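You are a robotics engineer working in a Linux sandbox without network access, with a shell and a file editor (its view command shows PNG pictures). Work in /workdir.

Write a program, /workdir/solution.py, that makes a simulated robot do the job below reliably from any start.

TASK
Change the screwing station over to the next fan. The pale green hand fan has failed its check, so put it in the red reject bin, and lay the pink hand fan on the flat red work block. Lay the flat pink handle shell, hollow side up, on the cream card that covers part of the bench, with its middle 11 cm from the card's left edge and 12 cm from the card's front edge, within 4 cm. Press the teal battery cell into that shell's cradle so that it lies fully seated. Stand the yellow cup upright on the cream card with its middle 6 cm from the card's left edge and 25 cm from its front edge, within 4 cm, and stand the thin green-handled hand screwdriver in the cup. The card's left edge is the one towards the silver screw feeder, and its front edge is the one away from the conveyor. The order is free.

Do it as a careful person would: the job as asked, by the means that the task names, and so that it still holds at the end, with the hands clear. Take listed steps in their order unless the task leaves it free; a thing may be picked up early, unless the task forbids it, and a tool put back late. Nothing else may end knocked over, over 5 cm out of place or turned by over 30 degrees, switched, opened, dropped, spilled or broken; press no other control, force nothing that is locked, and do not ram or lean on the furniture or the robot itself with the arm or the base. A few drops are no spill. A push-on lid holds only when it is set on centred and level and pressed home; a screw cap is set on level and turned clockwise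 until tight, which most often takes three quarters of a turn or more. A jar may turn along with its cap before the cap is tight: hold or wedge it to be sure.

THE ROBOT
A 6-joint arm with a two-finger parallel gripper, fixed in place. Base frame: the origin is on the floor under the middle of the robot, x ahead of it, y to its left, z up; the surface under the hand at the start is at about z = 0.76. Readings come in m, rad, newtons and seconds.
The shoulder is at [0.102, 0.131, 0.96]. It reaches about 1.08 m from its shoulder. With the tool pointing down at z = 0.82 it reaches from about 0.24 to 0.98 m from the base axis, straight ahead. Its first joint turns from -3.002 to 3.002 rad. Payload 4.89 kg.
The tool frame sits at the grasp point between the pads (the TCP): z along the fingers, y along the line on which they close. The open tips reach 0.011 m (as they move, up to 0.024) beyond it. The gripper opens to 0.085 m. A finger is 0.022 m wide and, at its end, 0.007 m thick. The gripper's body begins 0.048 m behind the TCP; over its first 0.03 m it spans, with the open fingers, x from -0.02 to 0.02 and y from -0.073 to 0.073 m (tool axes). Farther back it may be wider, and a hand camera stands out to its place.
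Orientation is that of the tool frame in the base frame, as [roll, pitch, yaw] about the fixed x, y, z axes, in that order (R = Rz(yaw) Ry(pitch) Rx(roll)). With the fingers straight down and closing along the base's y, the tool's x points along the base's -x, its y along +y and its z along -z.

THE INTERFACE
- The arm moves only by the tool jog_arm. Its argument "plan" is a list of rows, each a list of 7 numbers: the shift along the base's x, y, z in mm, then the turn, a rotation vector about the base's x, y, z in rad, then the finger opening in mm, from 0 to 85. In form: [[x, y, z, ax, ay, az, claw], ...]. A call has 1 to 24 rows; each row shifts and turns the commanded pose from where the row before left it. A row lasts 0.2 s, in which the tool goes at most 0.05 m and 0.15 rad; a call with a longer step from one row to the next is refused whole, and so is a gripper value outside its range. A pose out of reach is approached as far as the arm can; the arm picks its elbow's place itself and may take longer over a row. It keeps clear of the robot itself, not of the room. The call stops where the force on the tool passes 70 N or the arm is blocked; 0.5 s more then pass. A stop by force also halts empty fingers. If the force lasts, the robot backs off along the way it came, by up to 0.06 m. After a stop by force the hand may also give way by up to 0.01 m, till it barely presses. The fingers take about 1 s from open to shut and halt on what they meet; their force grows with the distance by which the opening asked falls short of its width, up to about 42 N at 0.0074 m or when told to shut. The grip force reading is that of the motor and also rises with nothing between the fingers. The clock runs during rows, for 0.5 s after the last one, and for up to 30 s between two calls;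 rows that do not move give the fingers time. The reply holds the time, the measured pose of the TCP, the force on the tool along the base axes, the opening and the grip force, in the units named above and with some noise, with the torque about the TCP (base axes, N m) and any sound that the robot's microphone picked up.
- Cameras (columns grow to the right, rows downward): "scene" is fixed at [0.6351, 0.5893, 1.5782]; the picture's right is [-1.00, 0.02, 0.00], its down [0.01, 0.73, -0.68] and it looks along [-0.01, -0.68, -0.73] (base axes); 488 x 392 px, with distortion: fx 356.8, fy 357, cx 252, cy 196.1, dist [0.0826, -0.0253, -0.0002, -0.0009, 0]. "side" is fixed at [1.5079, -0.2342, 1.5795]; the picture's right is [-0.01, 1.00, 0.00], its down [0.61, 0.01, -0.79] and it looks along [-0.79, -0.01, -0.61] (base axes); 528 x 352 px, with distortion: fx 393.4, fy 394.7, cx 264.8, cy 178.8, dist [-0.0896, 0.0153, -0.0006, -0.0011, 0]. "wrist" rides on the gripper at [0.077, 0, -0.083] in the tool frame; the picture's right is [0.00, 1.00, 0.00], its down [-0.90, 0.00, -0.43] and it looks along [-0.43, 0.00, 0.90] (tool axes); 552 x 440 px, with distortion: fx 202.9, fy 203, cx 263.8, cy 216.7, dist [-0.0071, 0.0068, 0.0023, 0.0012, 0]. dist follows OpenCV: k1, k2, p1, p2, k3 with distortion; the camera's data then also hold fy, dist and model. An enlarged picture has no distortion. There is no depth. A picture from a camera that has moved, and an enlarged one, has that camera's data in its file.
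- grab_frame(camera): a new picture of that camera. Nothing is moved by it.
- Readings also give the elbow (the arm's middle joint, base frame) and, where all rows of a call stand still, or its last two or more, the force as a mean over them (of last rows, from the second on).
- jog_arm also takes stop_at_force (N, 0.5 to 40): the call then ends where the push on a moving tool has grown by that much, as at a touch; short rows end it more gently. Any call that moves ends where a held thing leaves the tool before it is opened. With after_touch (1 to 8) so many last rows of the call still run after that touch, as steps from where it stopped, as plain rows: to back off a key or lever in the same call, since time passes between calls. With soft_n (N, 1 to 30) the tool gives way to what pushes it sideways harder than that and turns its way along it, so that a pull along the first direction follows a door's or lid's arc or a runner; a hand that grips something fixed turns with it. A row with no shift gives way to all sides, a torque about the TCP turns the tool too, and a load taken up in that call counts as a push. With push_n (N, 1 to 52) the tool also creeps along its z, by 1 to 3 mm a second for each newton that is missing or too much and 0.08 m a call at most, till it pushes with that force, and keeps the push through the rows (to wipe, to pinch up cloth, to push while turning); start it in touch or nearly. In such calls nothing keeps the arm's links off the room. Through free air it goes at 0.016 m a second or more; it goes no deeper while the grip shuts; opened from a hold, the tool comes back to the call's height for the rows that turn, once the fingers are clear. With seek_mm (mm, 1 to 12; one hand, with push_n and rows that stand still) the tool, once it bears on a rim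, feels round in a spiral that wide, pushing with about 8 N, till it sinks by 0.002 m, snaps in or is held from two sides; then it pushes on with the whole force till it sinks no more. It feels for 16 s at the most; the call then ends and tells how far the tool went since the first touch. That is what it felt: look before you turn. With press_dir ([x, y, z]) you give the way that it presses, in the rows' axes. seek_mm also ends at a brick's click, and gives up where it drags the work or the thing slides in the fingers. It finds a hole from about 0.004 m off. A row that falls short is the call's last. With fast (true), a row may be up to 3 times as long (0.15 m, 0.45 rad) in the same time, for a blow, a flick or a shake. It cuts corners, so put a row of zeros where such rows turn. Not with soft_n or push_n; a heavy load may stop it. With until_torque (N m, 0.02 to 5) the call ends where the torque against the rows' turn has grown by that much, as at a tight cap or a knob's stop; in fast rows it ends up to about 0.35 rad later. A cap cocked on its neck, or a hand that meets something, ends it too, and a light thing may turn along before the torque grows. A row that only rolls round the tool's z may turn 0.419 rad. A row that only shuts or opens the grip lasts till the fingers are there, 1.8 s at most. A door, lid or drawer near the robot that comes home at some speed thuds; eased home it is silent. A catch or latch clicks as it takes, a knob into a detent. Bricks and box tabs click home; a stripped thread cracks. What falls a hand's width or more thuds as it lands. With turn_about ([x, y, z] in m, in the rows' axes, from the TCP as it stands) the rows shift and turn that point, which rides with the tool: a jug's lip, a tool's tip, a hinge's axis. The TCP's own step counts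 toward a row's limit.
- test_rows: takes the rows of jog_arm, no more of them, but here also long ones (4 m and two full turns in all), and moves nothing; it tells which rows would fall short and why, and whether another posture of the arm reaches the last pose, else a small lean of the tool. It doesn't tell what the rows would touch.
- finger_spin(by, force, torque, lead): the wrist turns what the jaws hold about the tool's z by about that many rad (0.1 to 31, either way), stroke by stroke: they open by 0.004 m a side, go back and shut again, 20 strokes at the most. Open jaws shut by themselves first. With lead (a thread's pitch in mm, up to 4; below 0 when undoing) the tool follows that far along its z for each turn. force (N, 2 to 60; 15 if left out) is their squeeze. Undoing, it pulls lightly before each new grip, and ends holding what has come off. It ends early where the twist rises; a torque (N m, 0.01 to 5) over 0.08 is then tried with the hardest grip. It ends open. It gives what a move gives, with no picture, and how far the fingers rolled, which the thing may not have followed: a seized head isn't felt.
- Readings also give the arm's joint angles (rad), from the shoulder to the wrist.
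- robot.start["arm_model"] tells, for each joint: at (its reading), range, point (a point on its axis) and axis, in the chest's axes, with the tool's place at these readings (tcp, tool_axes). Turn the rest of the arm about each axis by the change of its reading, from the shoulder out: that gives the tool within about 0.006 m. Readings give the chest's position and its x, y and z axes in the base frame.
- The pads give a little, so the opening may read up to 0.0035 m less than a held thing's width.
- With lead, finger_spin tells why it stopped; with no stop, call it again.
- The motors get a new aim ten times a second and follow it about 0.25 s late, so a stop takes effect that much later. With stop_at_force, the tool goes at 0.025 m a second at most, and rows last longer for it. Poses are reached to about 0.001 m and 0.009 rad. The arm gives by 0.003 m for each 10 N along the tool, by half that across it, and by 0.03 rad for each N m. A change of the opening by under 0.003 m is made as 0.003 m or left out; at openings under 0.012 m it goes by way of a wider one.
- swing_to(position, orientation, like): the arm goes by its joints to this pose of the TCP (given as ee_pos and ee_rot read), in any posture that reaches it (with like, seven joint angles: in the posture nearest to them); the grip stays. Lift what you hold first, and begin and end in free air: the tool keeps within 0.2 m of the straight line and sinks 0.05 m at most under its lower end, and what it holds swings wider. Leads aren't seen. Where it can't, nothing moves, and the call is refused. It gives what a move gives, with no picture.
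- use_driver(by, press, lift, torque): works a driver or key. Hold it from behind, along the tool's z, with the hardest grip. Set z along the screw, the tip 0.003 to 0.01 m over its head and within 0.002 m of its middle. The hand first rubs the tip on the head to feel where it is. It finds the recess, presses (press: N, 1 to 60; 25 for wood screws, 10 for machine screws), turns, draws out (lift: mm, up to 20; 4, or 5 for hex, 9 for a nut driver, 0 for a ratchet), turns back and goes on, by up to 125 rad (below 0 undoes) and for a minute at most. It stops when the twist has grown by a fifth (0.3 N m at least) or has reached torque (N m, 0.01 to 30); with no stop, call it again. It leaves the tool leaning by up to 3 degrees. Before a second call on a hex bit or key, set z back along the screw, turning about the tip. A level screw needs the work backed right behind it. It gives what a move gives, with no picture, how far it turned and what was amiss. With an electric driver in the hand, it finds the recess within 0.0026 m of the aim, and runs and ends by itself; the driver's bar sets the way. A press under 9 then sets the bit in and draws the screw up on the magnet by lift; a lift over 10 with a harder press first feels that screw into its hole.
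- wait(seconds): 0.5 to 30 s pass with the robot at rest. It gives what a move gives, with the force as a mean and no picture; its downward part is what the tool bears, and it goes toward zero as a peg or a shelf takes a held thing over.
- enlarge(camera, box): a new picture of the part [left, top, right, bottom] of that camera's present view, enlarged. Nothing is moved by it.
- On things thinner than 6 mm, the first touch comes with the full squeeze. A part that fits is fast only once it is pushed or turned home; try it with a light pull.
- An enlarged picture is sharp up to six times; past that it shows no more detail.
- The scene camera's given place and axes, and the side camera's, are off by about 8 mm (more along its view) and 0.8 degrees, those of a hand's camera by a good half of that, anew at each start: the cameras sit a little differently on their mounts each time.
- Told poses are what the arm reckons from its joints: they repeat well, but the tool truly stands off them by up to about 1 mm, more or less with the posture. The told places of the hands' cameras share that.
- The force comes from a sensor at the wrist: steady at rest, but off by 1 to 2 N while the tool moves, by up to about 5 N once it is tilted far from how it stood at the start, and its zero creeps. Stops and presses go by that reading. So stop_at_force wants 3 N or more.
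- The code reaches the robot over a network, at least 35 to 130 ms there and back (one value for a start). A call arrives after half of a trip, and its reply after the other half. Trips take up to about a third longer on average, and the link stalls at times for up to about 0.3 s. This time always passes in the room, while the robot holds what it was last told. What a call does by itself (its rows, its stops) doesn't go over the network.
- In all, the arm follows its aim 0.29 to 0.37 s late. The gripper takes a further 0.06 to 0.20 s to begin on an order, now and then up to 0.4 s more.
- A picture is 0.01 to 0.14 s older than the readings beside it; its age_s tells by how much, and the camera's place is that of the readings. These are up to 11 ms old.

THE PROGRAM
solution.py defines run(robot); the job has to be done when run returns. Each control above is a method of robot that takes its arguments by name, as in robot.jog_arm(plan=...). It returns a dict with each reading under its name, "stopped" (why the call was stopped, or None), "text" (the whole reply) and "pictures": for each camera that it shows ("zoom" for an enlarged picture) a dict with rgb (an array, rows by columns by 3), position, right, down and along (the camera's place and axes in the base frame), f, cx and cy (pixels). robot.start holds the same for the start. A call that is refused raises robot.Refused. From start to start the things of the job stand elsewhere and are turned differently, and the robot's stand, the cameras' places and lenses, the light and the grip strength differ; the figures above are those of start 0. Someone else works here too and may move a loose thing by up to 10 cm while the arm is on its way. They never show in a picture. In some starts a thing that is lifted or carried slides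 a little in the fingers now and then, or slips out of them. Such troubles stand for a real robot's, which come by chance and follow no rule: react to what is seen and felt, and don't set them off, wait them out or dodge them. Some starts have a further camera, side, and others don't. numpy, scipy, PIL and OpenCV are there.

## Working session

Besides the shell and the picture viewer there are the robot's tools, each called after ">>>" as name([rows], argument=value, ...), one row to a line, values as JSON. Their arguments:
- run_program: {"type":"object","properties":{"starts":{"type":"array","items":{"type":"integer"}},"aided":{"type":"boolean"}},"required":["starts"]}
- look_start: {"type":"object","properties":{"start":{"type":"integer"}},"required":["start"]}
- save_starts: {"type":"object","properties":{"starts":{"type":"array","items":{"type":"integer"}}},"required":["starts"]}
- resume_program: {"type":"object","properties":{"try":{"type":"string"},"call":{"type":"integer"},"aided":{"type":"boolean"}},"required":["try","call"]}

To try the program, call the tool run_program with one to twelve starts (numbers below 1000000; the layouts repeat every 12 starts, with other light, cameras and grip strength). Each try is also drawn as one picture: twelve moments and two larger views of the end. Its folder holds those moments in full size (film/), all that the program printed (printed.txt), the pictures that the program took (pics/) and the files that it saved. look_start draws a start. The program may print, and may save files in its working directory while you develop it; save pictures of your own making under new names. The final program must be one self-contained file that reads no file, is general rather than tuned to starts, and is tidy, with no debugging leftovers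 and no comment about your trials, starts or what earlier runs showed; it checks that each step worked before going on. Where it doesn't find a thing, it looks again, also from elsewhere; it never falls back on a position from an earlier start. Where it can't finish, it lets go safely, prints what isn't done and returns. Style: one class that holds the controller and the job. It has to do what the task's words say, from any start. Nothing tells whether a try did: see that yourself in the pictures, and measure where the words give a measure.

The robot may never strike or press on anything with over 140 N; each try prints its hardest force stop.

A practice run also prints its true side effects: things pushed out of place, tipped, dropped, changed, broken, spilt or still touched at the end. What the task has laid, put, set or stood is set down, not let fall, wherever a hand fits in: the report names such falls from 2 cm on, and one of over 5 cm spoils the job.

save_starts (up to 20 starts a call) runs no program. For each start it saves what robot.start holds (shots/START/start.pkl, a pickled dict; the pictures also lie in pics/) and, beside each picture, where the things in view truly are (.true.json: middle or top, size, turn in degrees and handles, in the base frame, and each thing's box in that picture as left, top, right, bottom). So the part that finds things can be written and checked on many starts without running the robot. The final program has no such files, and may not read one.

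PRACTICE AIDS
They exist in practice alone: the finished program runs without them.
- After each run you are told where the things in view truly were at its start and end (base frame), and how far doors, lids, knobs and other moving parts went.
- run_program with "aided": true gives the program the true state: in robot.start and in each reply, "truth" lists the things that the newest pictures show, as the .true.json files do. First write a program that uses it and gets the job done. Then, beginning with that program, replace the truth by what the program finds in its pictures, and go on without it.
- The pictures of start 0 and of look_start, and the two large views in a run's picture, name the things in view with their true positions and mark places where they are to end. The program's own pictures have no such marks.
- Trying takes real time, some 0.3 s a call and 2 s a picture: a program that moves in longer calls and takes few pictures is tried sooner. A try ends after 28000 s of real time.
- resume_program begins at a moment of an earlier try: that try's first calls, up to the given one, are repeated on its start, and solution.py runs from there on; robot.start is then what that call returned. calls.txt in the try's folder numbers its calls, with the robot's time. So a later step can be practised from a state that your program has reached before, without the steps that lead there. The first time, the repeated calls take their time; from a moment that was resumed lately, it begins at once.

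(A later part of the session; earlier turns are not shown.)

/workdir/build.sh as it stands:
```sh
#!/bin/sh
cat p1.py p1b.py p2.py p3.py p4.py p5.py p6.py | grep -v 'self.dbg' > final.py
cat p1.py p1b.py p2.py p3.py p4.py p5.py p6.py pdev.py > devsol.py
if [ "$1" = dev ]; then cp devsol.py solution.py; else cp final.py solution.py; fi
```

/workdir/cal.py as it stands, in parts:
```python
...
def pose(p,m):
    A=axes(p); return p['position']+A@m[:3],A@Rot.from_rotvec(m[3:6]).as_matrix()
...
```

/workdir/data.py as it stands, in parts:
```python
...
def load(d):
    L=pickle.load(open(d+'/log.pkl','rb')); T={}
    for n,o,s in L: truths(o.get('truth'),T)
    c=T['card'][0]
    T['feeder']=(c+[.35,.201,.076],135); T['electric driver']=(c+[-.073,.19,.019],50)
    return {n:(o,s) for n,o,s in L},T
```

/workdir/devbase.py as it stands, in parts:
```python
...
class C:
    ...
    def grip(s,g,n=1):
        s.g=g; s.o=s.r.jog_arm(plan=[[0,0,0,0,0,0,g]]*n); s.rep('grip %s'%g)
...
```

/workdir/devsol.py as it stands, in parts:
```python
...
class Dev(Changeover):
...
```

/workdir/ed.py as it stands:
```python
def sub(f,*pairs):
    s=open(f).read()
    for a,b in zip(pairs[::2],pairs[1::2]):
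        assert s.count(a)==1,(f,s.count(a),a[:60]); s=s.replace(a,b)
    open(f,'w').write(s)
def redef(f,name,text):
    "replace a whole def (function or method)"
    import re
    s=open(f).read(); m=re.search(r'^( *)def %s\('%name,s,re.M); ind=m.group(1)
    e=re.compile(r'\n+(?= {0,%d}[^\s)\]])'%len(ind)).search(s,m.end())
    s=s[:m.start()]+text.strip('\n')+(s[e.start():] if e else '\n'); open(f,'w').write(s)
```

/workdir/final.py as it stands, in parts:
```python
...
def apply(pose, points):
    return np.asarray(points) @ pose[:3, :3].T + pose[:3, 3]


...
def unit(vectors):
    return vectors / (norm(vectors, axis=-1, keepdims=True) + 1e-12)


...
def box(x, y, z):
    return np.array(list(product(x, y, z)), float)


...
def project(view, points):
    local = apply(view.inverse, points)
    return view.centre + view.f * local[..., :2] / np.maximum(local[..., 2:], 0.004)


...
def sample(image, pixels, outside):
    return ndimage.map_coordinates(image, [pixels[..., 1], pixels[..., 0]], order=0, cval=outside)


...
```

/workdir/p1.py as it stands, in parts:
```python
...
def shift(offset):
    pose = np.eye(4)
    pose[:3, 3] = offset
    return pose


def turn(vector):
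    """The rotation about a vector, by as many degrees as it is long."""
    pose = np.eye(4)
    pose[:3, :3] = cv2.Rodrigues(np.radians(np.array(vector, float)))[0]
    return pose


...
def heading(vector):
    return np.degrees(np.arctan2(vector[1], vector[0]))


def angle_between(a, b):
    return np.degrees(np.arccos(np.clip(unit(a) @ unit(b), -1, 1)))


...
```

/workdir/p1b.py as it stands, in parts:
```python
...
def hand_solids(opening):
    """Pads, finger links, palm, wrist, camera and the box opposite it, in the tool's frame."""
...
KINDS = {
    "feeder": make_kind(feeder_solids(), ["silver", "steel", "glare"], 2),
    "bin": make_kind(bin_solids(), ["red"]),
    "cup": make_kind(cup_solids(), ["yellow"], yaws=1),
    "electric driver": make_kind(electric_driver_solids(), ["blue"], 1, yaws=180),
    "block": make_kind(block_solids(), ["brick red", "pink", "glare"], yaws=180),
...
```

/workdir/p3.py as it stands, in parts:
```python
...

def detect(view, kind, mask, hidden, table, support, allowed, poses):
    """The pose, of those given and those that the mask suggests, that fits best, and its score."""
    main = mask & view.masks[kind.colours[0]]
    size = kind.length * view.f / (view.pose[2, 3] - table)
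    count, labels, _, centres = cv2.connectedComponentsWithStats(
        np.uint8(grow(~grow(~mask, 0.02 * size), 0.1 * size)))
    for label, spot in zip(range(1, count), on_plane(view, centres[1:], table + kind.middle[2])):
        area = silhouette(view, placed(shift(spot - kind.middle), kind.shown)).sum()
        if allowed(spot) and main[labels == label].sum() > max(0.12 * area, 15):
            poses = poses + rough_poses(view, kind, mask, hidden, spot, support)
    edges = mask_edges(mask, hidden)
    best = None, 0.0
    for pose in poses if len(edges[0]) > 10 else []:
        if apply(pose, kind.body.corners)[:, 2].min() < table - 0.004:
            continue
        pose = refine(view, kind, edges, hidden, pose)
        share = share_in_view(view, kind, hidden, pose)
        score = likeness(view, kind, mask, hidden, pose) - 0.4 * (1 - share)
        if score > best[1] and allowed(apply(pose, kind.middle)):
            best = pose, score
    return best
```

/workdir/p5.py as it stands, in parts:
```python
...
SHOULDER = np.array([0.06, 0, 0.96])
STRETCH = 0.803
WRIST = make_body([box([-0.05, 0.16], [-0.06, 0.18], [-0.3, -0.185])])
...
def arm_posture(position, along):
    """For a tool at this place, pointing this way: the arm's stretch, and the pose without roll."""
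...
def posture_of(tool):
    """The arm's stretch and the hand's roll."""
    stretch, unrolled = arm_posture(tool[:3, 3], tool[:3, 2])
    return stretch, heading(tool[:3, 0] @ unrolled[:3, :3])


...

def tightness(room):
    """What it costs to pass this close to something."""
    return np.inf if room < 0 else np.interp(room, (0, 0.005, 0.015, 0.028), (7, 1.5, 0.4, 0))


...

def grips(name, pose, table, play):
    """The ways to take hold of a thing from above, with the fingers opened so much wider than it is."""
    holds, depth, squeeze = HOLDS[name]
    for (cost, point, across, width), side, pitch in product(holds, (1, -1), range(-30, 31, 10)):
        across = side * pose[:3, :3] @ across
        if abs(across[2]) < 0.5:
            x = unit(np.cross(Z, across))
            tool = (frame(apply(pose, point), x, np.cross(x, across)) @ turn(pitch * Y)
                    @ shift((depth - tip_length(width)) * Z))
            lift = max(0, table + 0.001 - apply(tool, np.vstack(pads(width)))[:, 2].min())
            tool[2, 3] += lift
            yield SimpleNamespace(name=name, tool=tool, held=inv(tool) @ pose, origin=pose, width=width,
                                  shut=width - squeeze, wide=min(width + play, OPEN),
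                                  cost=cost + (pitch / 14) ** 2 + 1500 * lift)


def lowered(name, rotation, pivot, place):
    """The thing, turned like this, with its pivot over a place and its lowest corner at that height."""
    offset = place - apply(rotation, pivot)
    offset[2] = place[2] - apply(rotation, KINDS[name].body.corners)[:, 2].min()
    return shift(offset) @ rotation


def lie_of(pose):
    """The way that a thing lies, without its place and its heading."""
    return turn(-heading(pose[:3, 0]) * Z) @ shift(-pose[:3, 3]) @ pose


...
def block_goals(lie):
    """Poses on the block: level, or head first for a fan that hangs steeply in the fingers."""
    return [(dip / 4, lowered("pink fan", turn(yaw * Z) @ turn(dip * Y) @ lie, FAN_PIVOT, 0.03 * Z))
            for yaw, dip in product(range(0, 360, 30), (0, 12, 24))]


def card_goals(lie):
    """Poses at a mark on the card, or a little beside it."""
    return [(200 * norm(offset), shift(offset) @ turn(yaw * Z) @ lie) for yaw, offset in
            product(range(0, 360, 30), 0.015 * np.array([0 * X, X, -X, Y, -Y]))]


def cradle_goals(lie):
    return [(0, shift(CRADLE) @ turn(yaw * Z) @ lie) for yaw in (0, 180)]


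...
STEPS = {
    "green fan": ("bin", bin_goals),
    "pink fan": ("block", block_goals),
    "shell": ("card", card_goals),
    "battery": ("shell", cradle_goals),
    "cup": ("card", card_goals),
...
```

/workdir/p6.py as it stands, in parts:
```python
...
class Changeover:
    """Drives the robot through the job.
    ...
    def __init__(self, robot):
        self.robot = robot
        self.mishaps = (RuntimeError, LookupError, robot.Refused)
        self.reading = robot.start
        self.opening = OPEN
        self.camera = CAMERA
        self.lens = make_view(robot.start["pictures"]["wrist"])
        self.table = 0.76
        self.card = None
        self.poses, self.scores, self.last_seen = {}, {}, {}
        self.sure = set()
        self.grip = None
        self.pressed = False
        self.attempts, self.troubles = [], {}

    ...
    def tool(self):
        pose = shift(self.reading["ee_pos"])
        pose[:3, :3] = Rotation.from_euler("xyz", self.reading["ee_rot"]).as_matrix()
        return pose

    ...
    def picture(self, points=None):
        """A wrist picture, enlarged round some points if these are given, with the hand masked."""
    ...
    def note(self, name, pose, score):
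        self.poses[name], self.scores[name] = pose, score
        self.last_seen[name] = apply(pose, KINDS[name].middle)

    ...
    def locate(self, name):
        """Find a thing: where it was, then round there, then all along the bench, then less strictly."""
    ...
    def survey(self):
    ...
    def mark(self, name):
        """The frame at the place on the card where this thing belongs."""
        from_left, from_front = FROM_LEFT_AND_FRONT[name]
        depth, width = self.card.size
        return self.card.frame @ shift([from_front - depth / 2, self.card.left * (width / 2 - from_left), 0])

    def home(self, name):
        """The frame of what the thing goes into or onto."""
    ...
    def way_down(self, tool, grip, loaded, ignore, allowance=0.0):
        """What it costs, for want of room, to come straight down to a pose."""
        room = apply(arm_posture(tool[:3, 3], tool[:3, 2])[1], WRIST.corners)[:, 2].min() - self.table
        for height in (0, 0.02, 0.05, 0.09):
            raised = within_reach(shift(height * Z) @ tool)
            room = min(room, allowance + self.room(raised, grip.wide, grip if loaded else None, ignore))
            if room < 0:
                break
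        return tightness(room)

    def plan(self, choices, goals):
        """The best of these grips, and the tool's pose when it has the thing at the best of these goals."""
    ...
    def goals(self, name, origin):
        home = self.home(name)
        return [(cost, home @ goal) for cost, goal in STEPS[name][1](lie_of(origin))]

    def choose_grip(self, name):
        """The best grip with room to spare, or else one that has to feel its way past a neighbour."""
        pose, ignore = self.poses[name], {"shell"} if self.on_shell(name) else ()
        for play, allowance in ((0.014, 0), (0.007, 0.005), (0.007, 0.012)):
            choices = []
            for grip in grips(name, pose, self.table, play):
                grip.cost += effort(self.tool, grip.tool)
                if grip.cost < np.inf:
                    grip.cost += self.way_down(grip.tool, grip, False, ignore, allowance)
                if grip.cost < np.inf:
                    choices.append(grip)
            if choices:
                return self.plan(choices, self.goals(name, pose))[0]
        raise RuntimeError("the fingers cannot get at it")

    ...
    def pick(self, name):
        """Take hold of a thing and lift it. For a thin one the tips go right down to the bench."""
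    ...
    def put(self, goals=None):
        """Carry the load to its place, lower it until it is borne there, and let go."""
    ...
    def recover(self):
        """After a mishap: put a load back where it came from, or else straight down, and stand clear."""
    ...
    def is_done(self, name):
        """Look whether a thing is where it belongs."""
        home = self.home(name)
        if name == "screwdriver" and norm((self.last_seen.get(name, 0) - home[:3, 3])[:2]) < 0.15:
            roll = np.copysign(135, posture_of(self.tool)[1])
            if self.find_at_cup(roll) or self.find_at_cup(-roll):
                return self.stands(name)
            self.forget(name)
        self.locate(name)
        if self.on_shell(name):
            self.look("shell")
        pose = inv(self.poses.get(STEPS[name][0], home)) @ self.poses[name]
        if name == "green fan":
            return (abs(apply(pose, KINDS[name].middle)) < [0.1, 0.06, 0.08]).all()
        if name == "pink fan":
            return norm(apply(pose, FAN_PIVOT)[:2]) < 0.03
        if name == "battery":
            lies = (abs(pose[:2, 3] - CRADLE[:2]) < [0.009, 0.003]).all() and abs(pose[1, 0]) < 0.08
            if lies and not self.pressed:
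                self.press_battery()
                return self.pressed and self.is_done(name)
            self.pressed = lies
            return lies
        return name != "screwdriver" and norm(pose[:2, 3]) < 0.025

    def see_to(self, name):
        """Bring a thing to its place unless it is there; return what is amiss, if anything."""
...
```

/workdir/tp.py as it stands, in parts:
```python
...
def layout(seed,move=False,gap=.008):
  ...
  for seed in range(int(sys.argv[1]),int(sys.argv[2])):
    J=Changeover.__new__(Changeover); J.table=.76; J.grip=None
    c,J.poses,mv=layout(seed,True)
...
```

View /workdir/v/a.png

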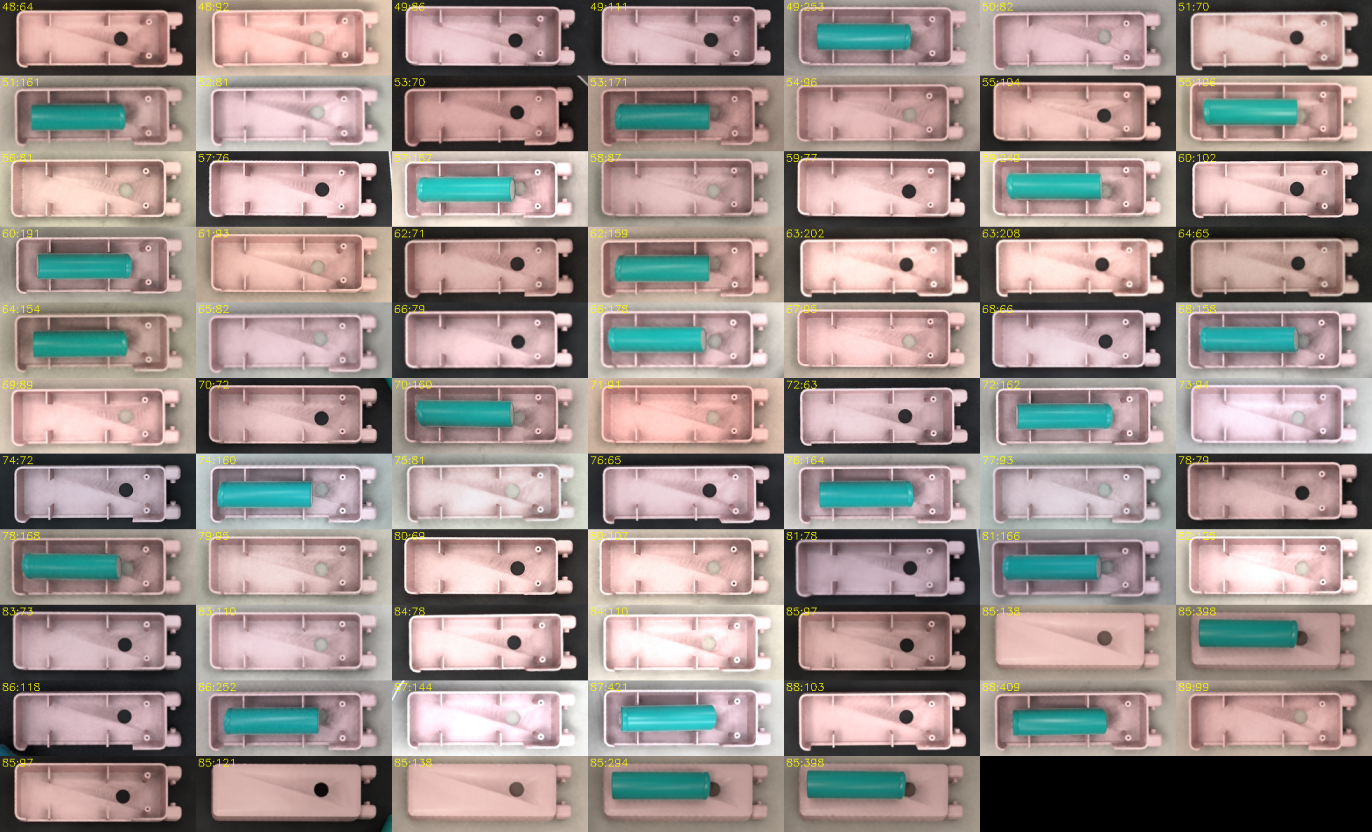

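```bash
cd /workdir && export OMP_NUM_THREADS=1; cat > sh2.py <<'E'
from rp import *
D=pickle.load(open('shells.pkl','rb'))
def rib_contrast(view, pose):
    lines = box(np.arange(-0.046, 0.04, 0.0004), [-0.0145,-0.0135, -0.0125, 0.0125, 0.0135,0.0145], [0.009])
    grey = sample(view.rgb[..., 1] + 1.0, project(view, apply(pose, lines)), 1).reshape(-1, 2, 3).mean(2)
    fine = abs(np.log(grey / ndimage.median_filter(grey, (21, 1))))
    return np.sort(fine, axis=0)[-8:].mean(0)
R=[(rib_contrast(v,P),r,n) for r,n,im,v,P in D]
for f in (np.mean,np.min):
    R.sort(key=lambda e:f(e[0])); print([(r[9:],n,round(float(f(s)),3)) for s,r,n in R[:14]], f(R[len(R)//2][0]))
E
python3 sh2.py
```

```text
[('85', 138, 0.009), ('85', 121, 0.011), ('85', 294, 0.02), ('85', 398, 0.02), ('51', 70, 0.251), ('55', 119, 0.257), ('83', 110, 0.259), ('84', 93, 0.262), ('51', 85, 0.265), ('64', 80, 0.269), ('63', 205, 0.27), ('59', 101, 0.271), ('52', 81, 0.271), ('66', 94, 0.275)] 0.34179935532174543
[('85', 138, 0.008), ('85', 121, 0.01), ('85', 294, 0.013), ('85', 398, 0.014), ('83', 110, 0.195), ('71', 76, 0.205), ('59', 77, 0.205), ('59', 101, 0.212), ('83', 73, 0.215), ('83', 95, 0.217), ('71', 91, 0.218), ('64', 80, 0.223), ('79', 80, 0.223), ('63', 211, 0.225)] 0.29291082460095963
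```

```bash
cd /workdir && export OMP_NUM_THREADS=1; mkdir -p bak020 && cp p1.py p1b.py p2.py p3.py p4.py p5.py p6.py bak020/; python3 - <<'E'
from ed import *
sub('p3.py','''def detect(view,''','''def shows_ribs(view, pose):
    """Tell whether the shell shows the ribs of its hollow side rather than its smooth back."""
    lines = box(np.arange(-0.046, 0.04, 0.0004), [-0.0135, 0.0135], [0.009])
    grey = sample(view.rgb[..., 1] + 1.0, project(view, apply(pose, lines)), 1).reshape(-1, 2)
    detail = abs(np.log(grey / ndimage.median_filter(grey, (21, 1))))
    return np.sort(detail, axis=0)[-8:].mean() > 0.09


def detect(view,''')
sub('p5.py','''    for (cost, point, across, width), side, pitch in product(holds, (1, -1), range(-30, 31, 10)):
''','''    pitches = range(-50, 51, 10) if name == "shell" else range(-30, 31, 10)
    for (cost, point, across, width), side, pitch in product(holds, (1, -1), pitches):
''','''def cradle_goals(lie):''','''def turning_goals(lie):
    """An upturned shell stood on end, past upright, so that it tips over onto the mark; else as it lies."""
    on_end = [((130 - tilt) / 4, turn(yaw * Z) @ lowered("shell", turn(way * tilt * Y) @ lie,
                                                         KINDS["shell"].middle, -0.035 * way * X))
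              for yaw, way, tilt in product(range(0, 360, 20), (1, -1), (105, 115))]
    return on_end + [(cost + 50, goal) for cost, goal in card_goals(lie)]


def cradle_goals(lie):''')
sub('p6.py','''        home = self.home(name)
        return [(cost, home @ goal) for cost, goal in STEPS[name][1](lie_of(origin))]''','''        home = self.home(name)
        make_goals = turning_goals if name == "shell" and self.upturned else STEPS[name][1]
        return [(cost, home @ goal) for cost, goal in make_goals(lie_of(origin))]''',
'''        self.pressed = False
        self.attempts''','''        self.pressed = self.upturned = False
        self.attempts''',
'''        return name != "screwdriver" and norm(pose[:2, 3]) < 0.025''','''        if name == "shell":
            view = self.picture(apply(self.poses[name], KINDS[name].around))
            self.upturned = not shows_ribs(view, self.poses[name])
            return not self.upturned and norm(pose[:2, 3]) < 0.025
        return name == "cup" and norm(pose[:2, 3]) < 0.025''',
'''        room = apply(arm_posture(tool[:3, 3], tool[:3, 2])[1], WRIST.corners)[:, 2].min() - self.table
''','''        wrist = apply(arm_posture(tool[:3, 3], tool[:3, 2])[1], WRIST.corners)
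        camera = apply(tool, hand_solids(grip.wide)[-1])
        room = min(*wrist[:, 2], *camera[:, 2]) - self.table
''')
E
./build.sh dev; cat > ts.py <<'E'
import sys; sys.argv+=['0','0','-46'][len(sys.argv)-1:]
from tp import *
for seed in range(24):
    J=Changeover.__new__(Changeover); J.table=.76; J.grip=None; J.upturned=True
    c,J.poses,mv=layout(seed,False); J.poses.pop('green fan'); J.poses['pink fan']=J.poses['block']@block_goals(np.eye(4))[30][1]
    J.card=SimpleNamespace(frame=shift(c)@turn(-45*Z)@shift([.015,-.07,0]),size=np.array([.435,.59]),left=1)
    n='shell'
    if seed%2: J.poses[n]=J.mark(n)@turn(15*seed*Z)
    t=arm_posture(J.poses[n][:3,3]+.17*Z,-Z)[1]; J.reading={'ee_pos':t[:3,3],'ee_rot':Rotation.from_matrix(t[:3,:3]).as_euler('xyz')}
    t0=time.process_time(); g=J.choose_grip(n); t=J.plan([g],J.goals(n,g.origin))[1]
    d=lambda t:'lean %.0f dir %.0f roll %.0f'%(angle_between(t[:3,2],-Z),(heading(t[:3,2])-heading(t[:3,3]-SHOULDER)+180)%360-180,posture_of(t)[1])
    print(seed,J.poses[n][:2,3].round(2),d(g.tool),'x %.3f'%apply(inv(g.held),[0,0,.017])[0],'->',d(t),'z %.3f'%t[2,3],'tilt %.0f'%angle_between((t@g.held)[:3,2],Z),'%.1fs'%(time.process_time()-t0))
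E
sed -i 's/J.grip=None$/J.grip=None; J.upturned=False/' tp.py; python3 ts.py
```

```text
0 [ 0.53 -0.31] lean 20 dir 10 roll -27 x -0.000 -> lean 85 dir 92 roll 9 z 0.819 tilt 105 3.0s
1 [ 0.64 -0.45] lean 20 dir 8 roll -20 x -0.000 -> lean 85 dir 91 roll 9 z 0.819 tilt 105 2.6s
2 [ 0.55 -0.24] lean 20 dir -87 roll 81 x 0.000 -> lean 85 dir 92 roll 9 z 0.820 tilt 105 2.3s
3 [ 0.64 -0.52] lean 20 dir 44 roll -58 x -0.030 -> lean 85 dir 76 roll 19 z 0.848 tilt 105 2.1s
4 [ 0.55 -0.1 ] lean 20 dir 28 roll -49 x 0.000 -> lean 85 dir 88 roll 11 z 0.820 tilt 105 3.2s
5 [ 0.71 -0.45] lean 20 dir 65 roll -80 x -0.000 -> lean 85 dir 88 roll 11 z 0.819 tilt 105 2.3s
6 [ 0.46 -0.17] lean 20 dir -113 roll 107 x 0.000 -> lean 85 dir 91 roll 9 z 0.820 tilt 105 4.2s
7 [ 0.67 -0.48] lean 20 dir -82 roll 78 x 0.000 -> lean 85 dir 92 roll 9 z 0.820 tilt 105 3.5s
8 [ 0.36 -0.36] lean 20 dir 43 roll -69 x 0.000 -> lean 85 dir 92 roll 9 z 0.820 tilt 105 3.7s
9 [ 0.67 -0.41] lean 20 dir -56 roll 49 x 0.000 -> lean 85 dir 88 roll 10 z 0.820 tilt 105 3.5s
10 [ 0.43 -0.34] lean 20 dir -70 roll 62 x -0.000 -> lean 85 dir 88 roll 11 z 0.819 tilt 105 2.4s
11 [ 0.57 -0.45] lean 20 dir -19 roll 8 x 0.000 -> lean 85 dir 115 roll 4 z 0.820 tilt 105 1.9s
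12 [ 0.35 -0.29] lean 20 dir -75 roll 66 x -0.000 -> lean 85 dir 91 roll 9 z 0.819 tilt 105 3.0s
13 [ 0.71 -0.45] lean 20 dir 5 roll -15 x 0.000 -> lean 85 dir 88 roll 11 z 0.820 tilt 105 1.1s
14 [ 0.48 -0.18] lean 20 dir -63 roll 52 x -0.000 -> lean 85 dir 107 roll 5 z 0.819 tilt 105 4.1s
15 [ 0.67 -0.48] lean 20 dir 38 roll -52 x 0.000 -> lean 85 dir 92 roll 9 z 0.820 tilt 105 2.6s
16 [ 0.35 -0.38] lean 20 dir 8 roll -29 x -0.000 -> lean 85 dir 91 roll 9 z 0.819 tilt 105 3.2s
17 [ 0.71 -0.45] lean 20 dir 65 roll -80 x 0.000 -> lean 85 dir 88 roll 11 z 0.820 tilt 105 2.9s
18 [ 0.57 -0.34] lean 20 dir -98 roll 93 x -0.030 -> lean 85 dir 73 roll 24 z 0.848 tilt 105 0.4s
19 [ 0.64 -0.45] lean 20 dir -83 roll 78 x -0.000 -> lean 85 dir 91 roll 9 z 0.819 tilt 105 2.5s
20 [ 0.36 -0.37] lean 20 dir -94 roll 88 x 0.000 -> lean 85 dir 92 roll 9 z 0.820 tilt 105 2.8s
21 [ 0.6  -0.41] lean 20 dir -53 roll 45 x -0.000 -> lean 85 dir 111 roll 5 z 0.819 tilt 105 4.2s
22 [ 0.42 -0.44] lean 20 dir 71 roll -94 x 0.000 -> lean 85 dir 92 roll 9 z 0.820 tilt 105 3.4s
23 [ 0.6  -0.41] lean 20 dir -23 roll 12 x -0.000 -> lean 85 dir 111 roll 5 z 0.819 tilt 105 2.1s
```

```bash
cd /workdir && export OMP_NUM_THREADS=1; grep -h "plan screwdriver" runs/014*/notes.txt runs/017*/notes.txt | sed -E 's/.*put \([^)]* t([0-9]+)\) thing.*/\1/' | sort | uniq -c | tr '\n' ';'; python3 - <<'E'
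from ed import *
redef('p5.py','effort','''
def effort(start, end):
    """What it costs to roll from one pose to another and to lean there; endless beyond reach."""
    stretch, roll = posture_of(end)
    lean, sideways = angle_between(end[:3, 2], -Z), end[:3, 2] @ unit(np.cross(end[:3, 3] - SHOULDER, Z))
    if not 0.2 < stretch < STRETCH or abs(roll) > 165 or lean > 70 or abs(sideways) > 0.8:
        return np.inf
    return 0.01 * abs(roll - posture_of(start)[1]) + 0.004 * abs(roll) + 0.03 * lean + 8 * sideways ** 2
''')
E
./build.sh dev; python3 ts.py
```

```text
     14 103;     91 113;     26 123;      3 143;      5 160;      9 170;      2 180;     34 93;0 [ 0.53 -0.31] lean 40 dir -171 roll -14 x 0.030 -> lean 65 dir -7 roll -2 z 0.854 tilt 105 1.9s
1 [ 0.64 -0.45] lean 40 dir 8 roll -19 x -0.000 -> lean 65 dir 52 roll 113 z 0.824 tilt 105 1.5s
2 [ 0.55 -0.24] lean 40 dir 98 roll 47 x -0.030 -> lean 65 dir -7 roll -2 z 0.853 tilt 105 1.9s
3 [ 0.64 -0.52] lean 40 dir 41 roll -54 x 0.030 -> lean 65 dir 55 roll 109 z 0.795 tilt 105 1.5s
4 [ 0.55 -0.1 ] lean 40 dir -155 roll -25 x -0.030 -> lean 65 dir 9 roll -12 z 0.853 tilt 105 2.2s
5 [ 0.71 -0.45] lean 40 dir -116 roll 123 x 0.000 -> lean 65 dir 49 roll 124 z 0.825 tilt 105 1.7s
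6 [ 0.46 -0.17] lean 40 dir -117 roll -56 x 0.030 -> lean 65 dir -7 roll -2 z 0.854 tilt 105 1.9s
7 [ 0.67 -0.48] lean 40 dir 101 roll 52 x -0.030 -> lean 65 dir -7 roll -2 z 0.853 tilt 105 1.9s
8 [ 0.36 -0.36] lean 40 dir -141 roll -35 x -0.030 -> lean 65 dir -7 roll -2 z 0.853 tilt 105 2.1s
9 [ 0.67 -0.41] lean 40 dir 126 roll 29 x -0.030 -> lean 65 dir 9 roll -12 z 0.853 tilt 105 1.5s
10 [ 0.43 -0.34] lean 40 dir 115 roll 31 x 0.030 -> lean 65 dir 9 roll -12 z 0.854 tilt 105 1.5s
11 [ 0.57 -0.45] lean 40 dir 162 roll 4 x -0.030 -> lean 65 dir -4 roll -5 z 0.853 tilt 105 1.1s
12 [ 0.35 -0.29] lean 40 dir 111 roll 30 x 0.030 -> lean 65 dir -7 roll -2 z 0.854 tilt 105 2.0s
13 [ 0.71 -0.45] lean 40 dir 5 roll -14 x 0.000 -> lean 65 dir 49 roll 124 z 0.825 tilt 105 0.9s
14 [ 0.48 -0.18] lean 40 dir 123 roll 25 x 0.030 -> lean 65 dir 8 roll -13 z 0.854 tilt 105 2.0s
15 [ 0.67 -0.48] lean 50 dir 37 roll 133 x -0.030 -> lean 55 dir 71 roll -101 z 0.799 tilt 105 1.7s
16 [ 0.35 -0.38] lean 40 dir -173 roll -13 x 0.030 -> lean 65 dir -7 roll -2 z 0.854 tilt 105 1.9s
17 [ 0.71 -0.45] lean 40 dir -116 roll 123 x -0.000 -> lean 65 dir 49 roll 124 z 0.824 tilt 105 1.9s
18 [ 0.57 -0.34] lean 0 dir 31 roll 85 x -0.030 -> lean 0 dir 36 roll 89 z 0.784 tilt 0 0.5s
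19 [ 0.64 -0.45] lean 40 dir 101 roll 51 x 0.030 -> lean 65 dir -7 roll -2 z 0.854 tilt 105 1.7s
20 [ 0.36 -0.37] lean 40 dir 92 roll 48 x -0.030 -> lean 65 dir -7 roll -2 z 0.853 tilt 105 1.6s
21 [ 0.6  -0.41] lean 40 dir 130 roll 26 x 0.030 -> lean 65 dir -8 roll -2 z 0.854 tilt 105 1.9s
22 [ 0.42 -0.44] lean 40 dir 75 roll 71 x 0.030 -> lean 65 dir -7 roll -2 z 0.854 tilt 105 1.9s
23 [ 0.6  -0.41] lean 40 dir 158 roll 7 x 0.030 -> lean 65 dir -8 roll -2 z 0.854 tilt 105 1.0s
```

```bash
cd /workdir && export OMP_NUM_THREADS=1; python3 - <<'E'
from ed import *
s=open('bak020/p5.py').read(); a=s.index('def effort'); b=s.index('def tightness')
redef('p5.py','effort',s[a:b])
sub('p5.py','''    pitches = range(-50, 51, 10) if name == "shell" else range(-30, 31, 10)
''','','def grips(name, pose, table, play):','def grips(name, pose, table, play, pitches):')
redef('p5.py','turning_goals','''
def turning_goals(lie):
    """An upturned shell stood on end, past upright, so that it tips over onto the mark; else as it lies."""
    on_end = [lowered("shell", turn(way * 108 * Y) @ lie, KINDS["shell"].middle, -0.04 * way * X)
              for way in (1, -1)]
    return [*((0, turn(yaw * Z) @ pose) for yaw, pose in product(range(0, 360, 20), on_end)),
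            *((cost + 50, pose) for cost, pose in card_goals(lie))]
''')
sub('p6.py','''        for play, allowance in ((0.014''','''        pitches = (-50, -43, 0, 43, 50) if name == "shell" and self.upturned else range(-30, 31, 10)
        for play, allowance in ((0.014''','self.table, play):','self.table, play, pitches):')
E
./build.sh dev; python3 ts.py | cut -c1-130 | awk 'NR%2==0'; cat > px6.py <<'E'
def _run(s):
    s.survey()
    for n in ('green fan','pink fan'): print(n,s.see_to(n))
    if s.poses['bin'][1,3]>.2: s.see_to('shell')
    s.locate('shell'); s.upturned=True
    try: s.pick('shell'); s.put()
    except s.mishaps: s.recover()
    s.robot.note('STAGED'); print(s.see_to('shell'),s.attempts)
Dev.run=_run
E
cat px6.py >> solution.py
```

```text
1 [ 0.64 -0.45] lean 43 dir 8 roll 162 x -0.000 -> lean 65 dir 71 roll -112 z 0.823 tilt 108 0.6s
3 [ 0.64 -0.52] lean 43 dir 42 roll 124 x -0.000 -> lean 65 dir 75 roll -116 z 0.823 tilt 108 0.5s
5 [ 0.71 -0.45] lean 43 dir 65 roll -87 x -0.000 -> lean 65 dir 48 roll 124 z 0.823 tilt 108 0.8s
7 [ 0.67 -0.48] lean 43 dir 101 roll 50 x -0.030 -> lean 65 dir -7 roll -2 z 0.851 tilt 108 0.6s
9 [ 0.67 -0.41] lean 43 dir 126 roll 28 x -0.030 -> lean 65 dir 9 roll -12 z 0.851 tilt 108 0.5s
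11 [ 0.57 -0.45] lean 43 dir 162 roll 4 x -0.030 -> lean 65 dir -4 roll -5 z 0.851 tilt 108 0.3s
13 [ 0.71 -0.45] lean 0 dir 35 roll -14 x 0.000 -> lean 0 dir 35 roll -59 z 0.784 tilt 0 0.2s
15 [ 0.67 -0.48] lean 43 dir 39 roll 129 x 0.000 -> lean 65 dir 72 roll -109 z 0.824 tilt 108 0.3s
17 [ 0.71 -0.45] lean 43 dir 65 roll -87 x 0.000 -> lean 65 dir 48 roll 124 z 0.824 tilt 108 0.5s
19 [ 0.64 -0.45] lean 43 dir 101 roll 49 x 0.030 -> lean 65 dir -7 roll -2 z 0.853 tilt 108 0.5s
21 [ 0.6  -0.41] lean 43 dir 130 roll 24 x 0.030 -> lean 65 dir -8 roll -2 z 0.853 tilt 108 0.7s
23 [ 0.6  -0.41] lean 43 dir 158 roll 6 x 0.030 -> lean 65 dir -8 roll -2 z 0.853 tilt 108 0.4s
```

>>> run_program(starts=[72,74,75,78], aided=true)

```text
start 72: the program ran to its end; ended at 252 s after 122 calls; force stops 0; side effects: none; picture: runs/021_start72/film.png
truly, at the start (base frame, m): finished hand fan middle [0.847, -0.214, 0.81], turned -135.0 degrees; reject bin top [0.786, 0.142, 0.764], turned 58.0 degrees; screwless hand fan middle [0.685, -0.485, 0.784], turned -57.0 degrees; red work block top [0.848, -0.212, 0.79], turned -135.0 degrees; handle shell middle [0.528, -0.206, 0.766], turned -42.0 degrees; cream card cover top [0.615, -0.587, 0.76], turned -135.0 degrees; battery cell middle [0.601, -0.194, 0.769], turned 43.0 degrees; handle shell top [0.517, -0.196, 0.762], turned -42.0 degrees; screw cup middle [0.678, -0.032, 0.81], turned 28.0 degrees; small screwdriver middle [0.68, -0.242, 0.764], turned -136.0 degrees; screw cup top [0.678, -0.032, 0.764], turned 28.0 degrees; electric screwdriver middle [0.542, -0.397, 0.779], turned -130.0 degrees; driver bit middle [0.631, -0.292, 0.777], turned to -0.0 degrees (shut 0.0, open 360.0);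 start lever middle [0.563, -0.417, 0.779], turned to -0.0 degrees (shut 0.0, open 6.0)
truly, at the end (base frame, m): finished hand fan middle [0.818, 0.12, 0.787], turned 148.0 degrees; reject bin top [0.786, 0.142, 0.764], turned 58.0 degrees; screwless hand fan middle [0.84, -0.195, 0.813], turned -42.0 degrees; red work block top [0.849, -0.212, 0.79], turned -135.0 degrees; handle shell middle [0.641, -0.46, 0.766], turned -165.0 degrees; cream card cover top [0.615, -0.587, 0.76], turned -135.0 degrees; battery cell middle [0.601, -0.194, 0.769], turned 43.0 degrees; handle shell top [0.656, -0.456, 0.762], turned -165.0 degrees; screw cup middle [0.678, -0.032, 0.81], turned 28.0 degrees; small screwdriver middle [0.68, -0.242, 0.764], turned -136.0 degrees; screw cup top [0.678, -0.032, 0.764], turned 28.0 degrees; start lever middle [0.563, -0.417, 0.779], turned to -0.0 degrees (shut 0.0, open 6.0); electric screwdriver middle [0.542, -0.397, 0.779], turned -130.0 degrees; direction switch middle [0.499, -0.412, 0.78], slid to -0.0 (shut 0.0, open 0.008); driver bit middle [0.631, -0.292, 0.777], turned to -0.0 degrees (shut 0.0, open 360.0); fan head middle [0.882, -0.267, 0.818], turned to 40.2 degrees (shut 0.0, open 80.0)
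truly, parts that move: driver bit turns from 0 (shut) to 360 (open) degrees: -0 at the start, -0 to -0 on the way, -0 at the end; start lever turns from 0 (shut) to 6 (open) degrees: -0 at the start, -0 to -0 on the way, -0 at the end; fan head turns from 0 (shut) to 80 (open) degrees: 40 at the start, 0 to 40.2 on the way, 40.2 at the end; fan impeller turns from 0 (shut) to 360 (open) degrees: -0 at the start, -0.8 to 0.3 on the way, -0 at the end; feeder switch turns from -12 (shut) to 12 (open) degrees: 12 at the start, 12 to 12 on the way, 12 at the end; rail brush turns from -30 (shut) to 30 (open) degrees: -0 at the start, -0 to -0 on the way, -0 at the end; feeder drum turns from 0 (shut) to 360 (open) degrees: -0 at the start, -0 to -0 on the way, -0 at the end; fan button slides from 0 (shut) to 1 (open) mm: -0 at the start, -0 to -0 on the way, -0 at the end
green fan None
pink fan None
None ['green fan', 'pink fan', 'shell', 'shell']

start 74: the program ran to its end; ended at 302 s after 143 calls; force stops 0; side effects: shell was dropped, not set down; handle shell was let fall 13 cm into its place; picture: runs/021_start74/film.png
truly, at the start (base frame, m): finished hand fan middle [0.882, -0.249, 0.81], turned -135.0 degrees; reject bin top [1.008, 0.243, 0.764], turned -127.0 degrees; screwless hand fan middle [0.721, -0.52, 0.784], turned -57.0 degrees; red work block top [0.884, -0.247, 0.79], turned -135.0 degrees; handle shell middle [0.452, -0.406, 0.766], turned 172.0 degrees; cream card cover top [0.651, -0.622, 0.76], turned -135.0 degrees; battery cell middle [0.636, -0.23, 0.769], turned 43.0 degrees; handle shell top [0.467, -0.409, 0.762], turned 172.0 degrees; screw cup middle [0.733, -0.12, 0.81], turned 70.0 degrees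; small screwdriver middle [0.716, -0.278, 0.764], turned -136.0 degrees; screw cup top [0.733, -0.12, 0.764], turned 70.0 degrees; driver bit middle [0.666, -0.328, 0.777], turned to -0.0 degrees (shut 0.0, open 360.0)
truly, at the end (base frame, m): finished hand fan middle [0.998, 0.284, 0.787], turned -52.0 degrees; reject bin top [1.008, 0.243, 0.764], turned -127.0 degrees; screwless hand fan middle [0.879, -0.23, 0.813], turned -41.0 degrees; red work block top [0.884, -0.247, 0.79], turned -135.0 degrees; handle shell middle [0.669, -0.49, 0.766], turned 135.0 degrees; cream card cover top [0.651, -0.622, 0.76], turned -135.0 degrees; battery cell middle [0.636, -0.23, 0.769], turned 43.0 degrees; handle shell top [0.68, -0.501, 0.762], turned 135.0 degrees; screw cup middle [0.733, -0.12, 0.81], turned 70.0 degrees; small screwdriver middle [0.716, -0.278, 0.764], turned -136.0 degrees; screw cup top [0.733, -0.12, 0.764], turned 70.0 degrees; start lever middle [0.599, -0.452, 0.779], turned to -0.0 degrees (shut 0.0, open 6.0); electric screwdriver middle [0.577, -0.433, 0.779], turned -130.0 degrees; direction switch middle [0.534, -0.447, 0.78], slid to -0.0 (shut 0.0, open 0.008); driver bit middle [0.666, -0.328, 0.777], turned to -0.0 degrees (shut 0.0, open 360.0); fan impeller middle [0.914, -0.303, 0.818], turned to -0.1 degrees (shut 0.0, open 360.0)
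truly, parts that move: driver bit turns from 0 (shut) to 360 (open) degrees: -0 at the start, -0 to -0 on the way, -0 at the end; fan head turns from 0 (shut) to 80 (open) degrees: 40 at the start, 0 to 40 on the way, 40 at the end; start lever turns from 0 (shut) to 6 (open) degrees: -0 at the start, -0 to -0 on the way, -0 at the end; fan impeller turns from 0 (shut) to 360 (open) degrees: -0 at the start, -2.2 to -0 on the way, -0.1 at the end; feeder switch turns from -12 (shut) to 12 (open) degrees: 12 at the start, 12 to 12 on the way, 12 at the end; rail brush turns from -30 (shut) to 30 (open) degrees: -0 at the start, -0 to -0 on the way, -0 at the end; feeder drum turns from 0 (shut) to 360 (open) degrees: -0 at the start, -0 to -0 on the way, -0 at the end; fan button slides from 0 (shut) to 1 (open) mm: -0 at the start, -0 to -0 on the way, -0 at the end
green fan None
pink fan None
117  252.2 TROUBLE the fingers met something on their way down
None ['green fan', 'pink fan', 'shell', 'shell', 'shell']

start 75: the program ran to its end; ended at 258 s after 123 calls; force stops 0; side effects: none; picture: runs/021_start75/film.png
truly, at the start (base frame, m): finished hand fan middle [0.812, -0.178, 0.81], turned -135.0 degrees; reject bin top [0.877, 0.218, 0.764], turned -164.0 degrees; screwless hand fan middle [0.65, -0.449, 0.784], turned -57.0 degrees; red work block top [0.813, -0.177, 0.79], turned -135.0 degrees; handle shell middle [0.473, -0.234, 0.766], turned -87.0 degrees; cream card cover top [0.58, -0.551, 0.76], turned -135.0 degrees; battery cell middle [0.565, -0.159, 0.769], turned 43.0 degrees; handle shell top [0.472, -0.219, 0.762], turned -87.0 degrees; screw cup middle [0.678, -0.06, 0.81], turned 114.0 degrees; small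 screwdriver middle [0.645, -0.207, 0.764], turned -136.0 degrees; screw cup top [0.678, -0.06, 0.764], turned 114.0 degrees; reject bin middle [0.877, 0.218, 0.822], turned -164.0 degrees; trim strip middle [0.819, -0.171, 0.829], turned -135.0 degrees; broken strip middle [0.864, 0.226, 0.765], turned -34.0 degrees
truly, at the end (base frame, m): finished hand fan middle [0.864, 0.254, 0.787], turned -75.0 degrees; reject bin top [0.877, 0.218, 0.764], turned -164.0 degrees; screwless hand fan middle [0.803, -0.159, 0.813], turned -43.0 degrees; red work block top [0.813, -0.177, 0.79], turned -135.0 degrees; handle shell middle [0.591, -0.415, 0.766], turned -45.0 degrees; cream card cover top [0.58, -0.551, 0.76], turned -135.0 degrees; battery cell middle [0.565, -0.159, 0.769], turned 43.0 degrees; handle shell top [0.58, -0.404, 0.762], turned -45.0 degrees; screw cup middle [0.678, -0.06, 0.81], turned 114.0 degrees; small screwdriver middle [0.645, -0.207, 0.764], turned -136.0 degrees; screw cup top [0.678, -0.06, 0.764], turned 114.0 degrees; start lever middle [0.528, -0.382, 0.779], turned to -0.0 degrees (shut 0.0, open 6.0); electric screwdriver middle [0.506, -0.362, 0.779], turned -130.0 degrees; direction switch middle [0.463, -0.376, 0.78], slid to -0.0 (shut 0.0, open 0.008); driver bit middle [0.596, -0.257, 0.777], turned to -0.0 degrees (shut 0.0, open 360.0); fan impeller middle [0.837, -0.233, 0.818], turned to 0.1 degrees (shut 0.0, open 360.0)
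truly, parts that move: fan head turns from 0 (shut) to 80 (open) degrees: 40 at the start, 0 to 40 on the way, 40 at the end; start lever turns from 0 (shut) to 6 (open) degrees: -0 at the start, -0 to -0 on the way, -0 at the end; fan head turns from 0 (shut) to 80 (open) degrees: 40 at the start, 40 to 40 on the way, 40 at the end; fan head turns from 0 (shut) to 80 (open) degrees: 0 at the start, 0 to 0 on the way, 0 at the end; fan impeller turns from 0 (shut) to 360 (open) degrees: -0 at the start, -1.3 to 0.1 on the way, 0.1 at the end; feeder switch turns from -12 (shut) to 12 (open) degrees: 12 at the start, 12 to 12 on the way, 12 at the end; rail brush turns from -30 (shut) to 30 (open) degrees: -0 at the start, -0 to -0 on the way, -0 at the end; feeder drum turns from 0 (shut) to 360 (open) degrees: -0 at the start, -0 to -0 on the way, -0 at the end
green fan None
pink fan None
None ['green fan', 'pink fan', 'shell', 'shell']

start 78: the program ran to its end; ended at 277 s after 137 calls; force stops 0; side effects: none; picture: runs/021_start78/film.png
truly, at the start (base frame, m): finished hand fan middle [0.847, -0.214, 0.81], turned -135.0 degrees; screwless hand fan middle [0.685, -0.485, 0.784], turned -57.0 degrees; red work block top [0.848, -0.212, 0.79], turned -135.0 degrees; handle shell middle [0.319, -0.327, 0.766], turned 82.0 degrees; cream card cover top [0.615, -0.587, 0.76], turned -135.0 degrees; battery cell middle [0.601, -0.194, 0.769], turned 43.0 degrees; handle shell top [0.317, -0.342, 0.762], turned 82.0 degrees; screw cup middle [0.67, -0.057, 0.81], turned -71.0 degrees; small screwdriver middle [0.68, -0.242, 0.764], turned -136.0 degrees; screw cup top [0.67, -0.057, 0.764], turned -71.0 degrees; electric screwdriver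 middle [0.542, -0.397, 0.779], turned -130.0 degrees
truly, at the end (base frame, m): finished hand fan middle [0.997, 0.182, 0.787], turned 40.0 degrees; screwless hand fan middle [0.842, -0.194, 0.813], turned -41.0 degrees; red work block top [0.848, -0.212, 0.79], turned -135.0 degrees; handle shell middle [0.641, -0.456, 0.766], turned -45.0 degrees; cream card cover top [0.615, -0.587, 0.76], turned -135.0 degrees; battery cell middle [0.601, -0.194, 0.769], turned 43.0 degrees; handle shell top [0.63, -0.445, 0.762], turned -45.0 degrees; screw cup middle [0.67, -0.057, 0.81], turned -71.0 degrees; small screwdriver middle [0.68, -0.242, 0.764], turned -136.0 degrees; screw cup top [0.67, -0.057, 0.764], turned -71.0 degrees; start lever middle [0.563, -0.417, 0.779], turned to -0.0 degrees (shut 0.0, open 6.0); electric screwdriver middle [0.542, -0.397, 0.779], turned -130.0 degrees; direction switch middle [0.499, -0.412, 0.78], slid to -0.0 (shut 0.0, open 0.008); driver bit middle [0.631, -0.292, 0.777], turned to -0.0 degrees (shut 0.0, open 360.0); fan impeller middle [0.877, -0.267, 0.818], turned to -0.0 degrees (shut 0.0, open 360.0); fan head middle [0.883, -0.265, 0.818], turned to 40.1 degrees (shut 0.0, open 80.0)
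truly, parts that move: fan impeller turns from 0 (shut) to 360 (open) degrees: -0 at the start, -2.3 to -0 on the way, -0 at the end; fan head turns from 0 (shut) to 80 (open) degrees: 40 at the start, 0 to 40.1 on the way, 40.1 at the end; start lever turns from 0 (shut) to 6 (open) degrees: -0 at the start, -0 to -0 on the way, -0 at the end; power switch turns from -28 (shut) to 28 (open) degrees: 28 at the start, 28 to 28 on the way, 28 at the end; driver bit turns from 0 (shut) to 360 (open) degrees: -0 at the start, -0 to -0 on the way, -0 at the end; feeder switch turns from -12 (shut) to 12 (open) degrees: 12 at the start, 12 to 12 on the way, 12 at the end; rail brush turns from -30 (shut) to 30 (open) degrees: -0 at the start, -0 to -0 on the way, -0 at the end; feeder drum turns from 0 (shut) to 360 (open) degrees: -0 at the start, -0 to -0 on the way, -0 at the end
green fan None
pink fan None
None ['green fan', 'pink fan', 'shell', 'shell']
```

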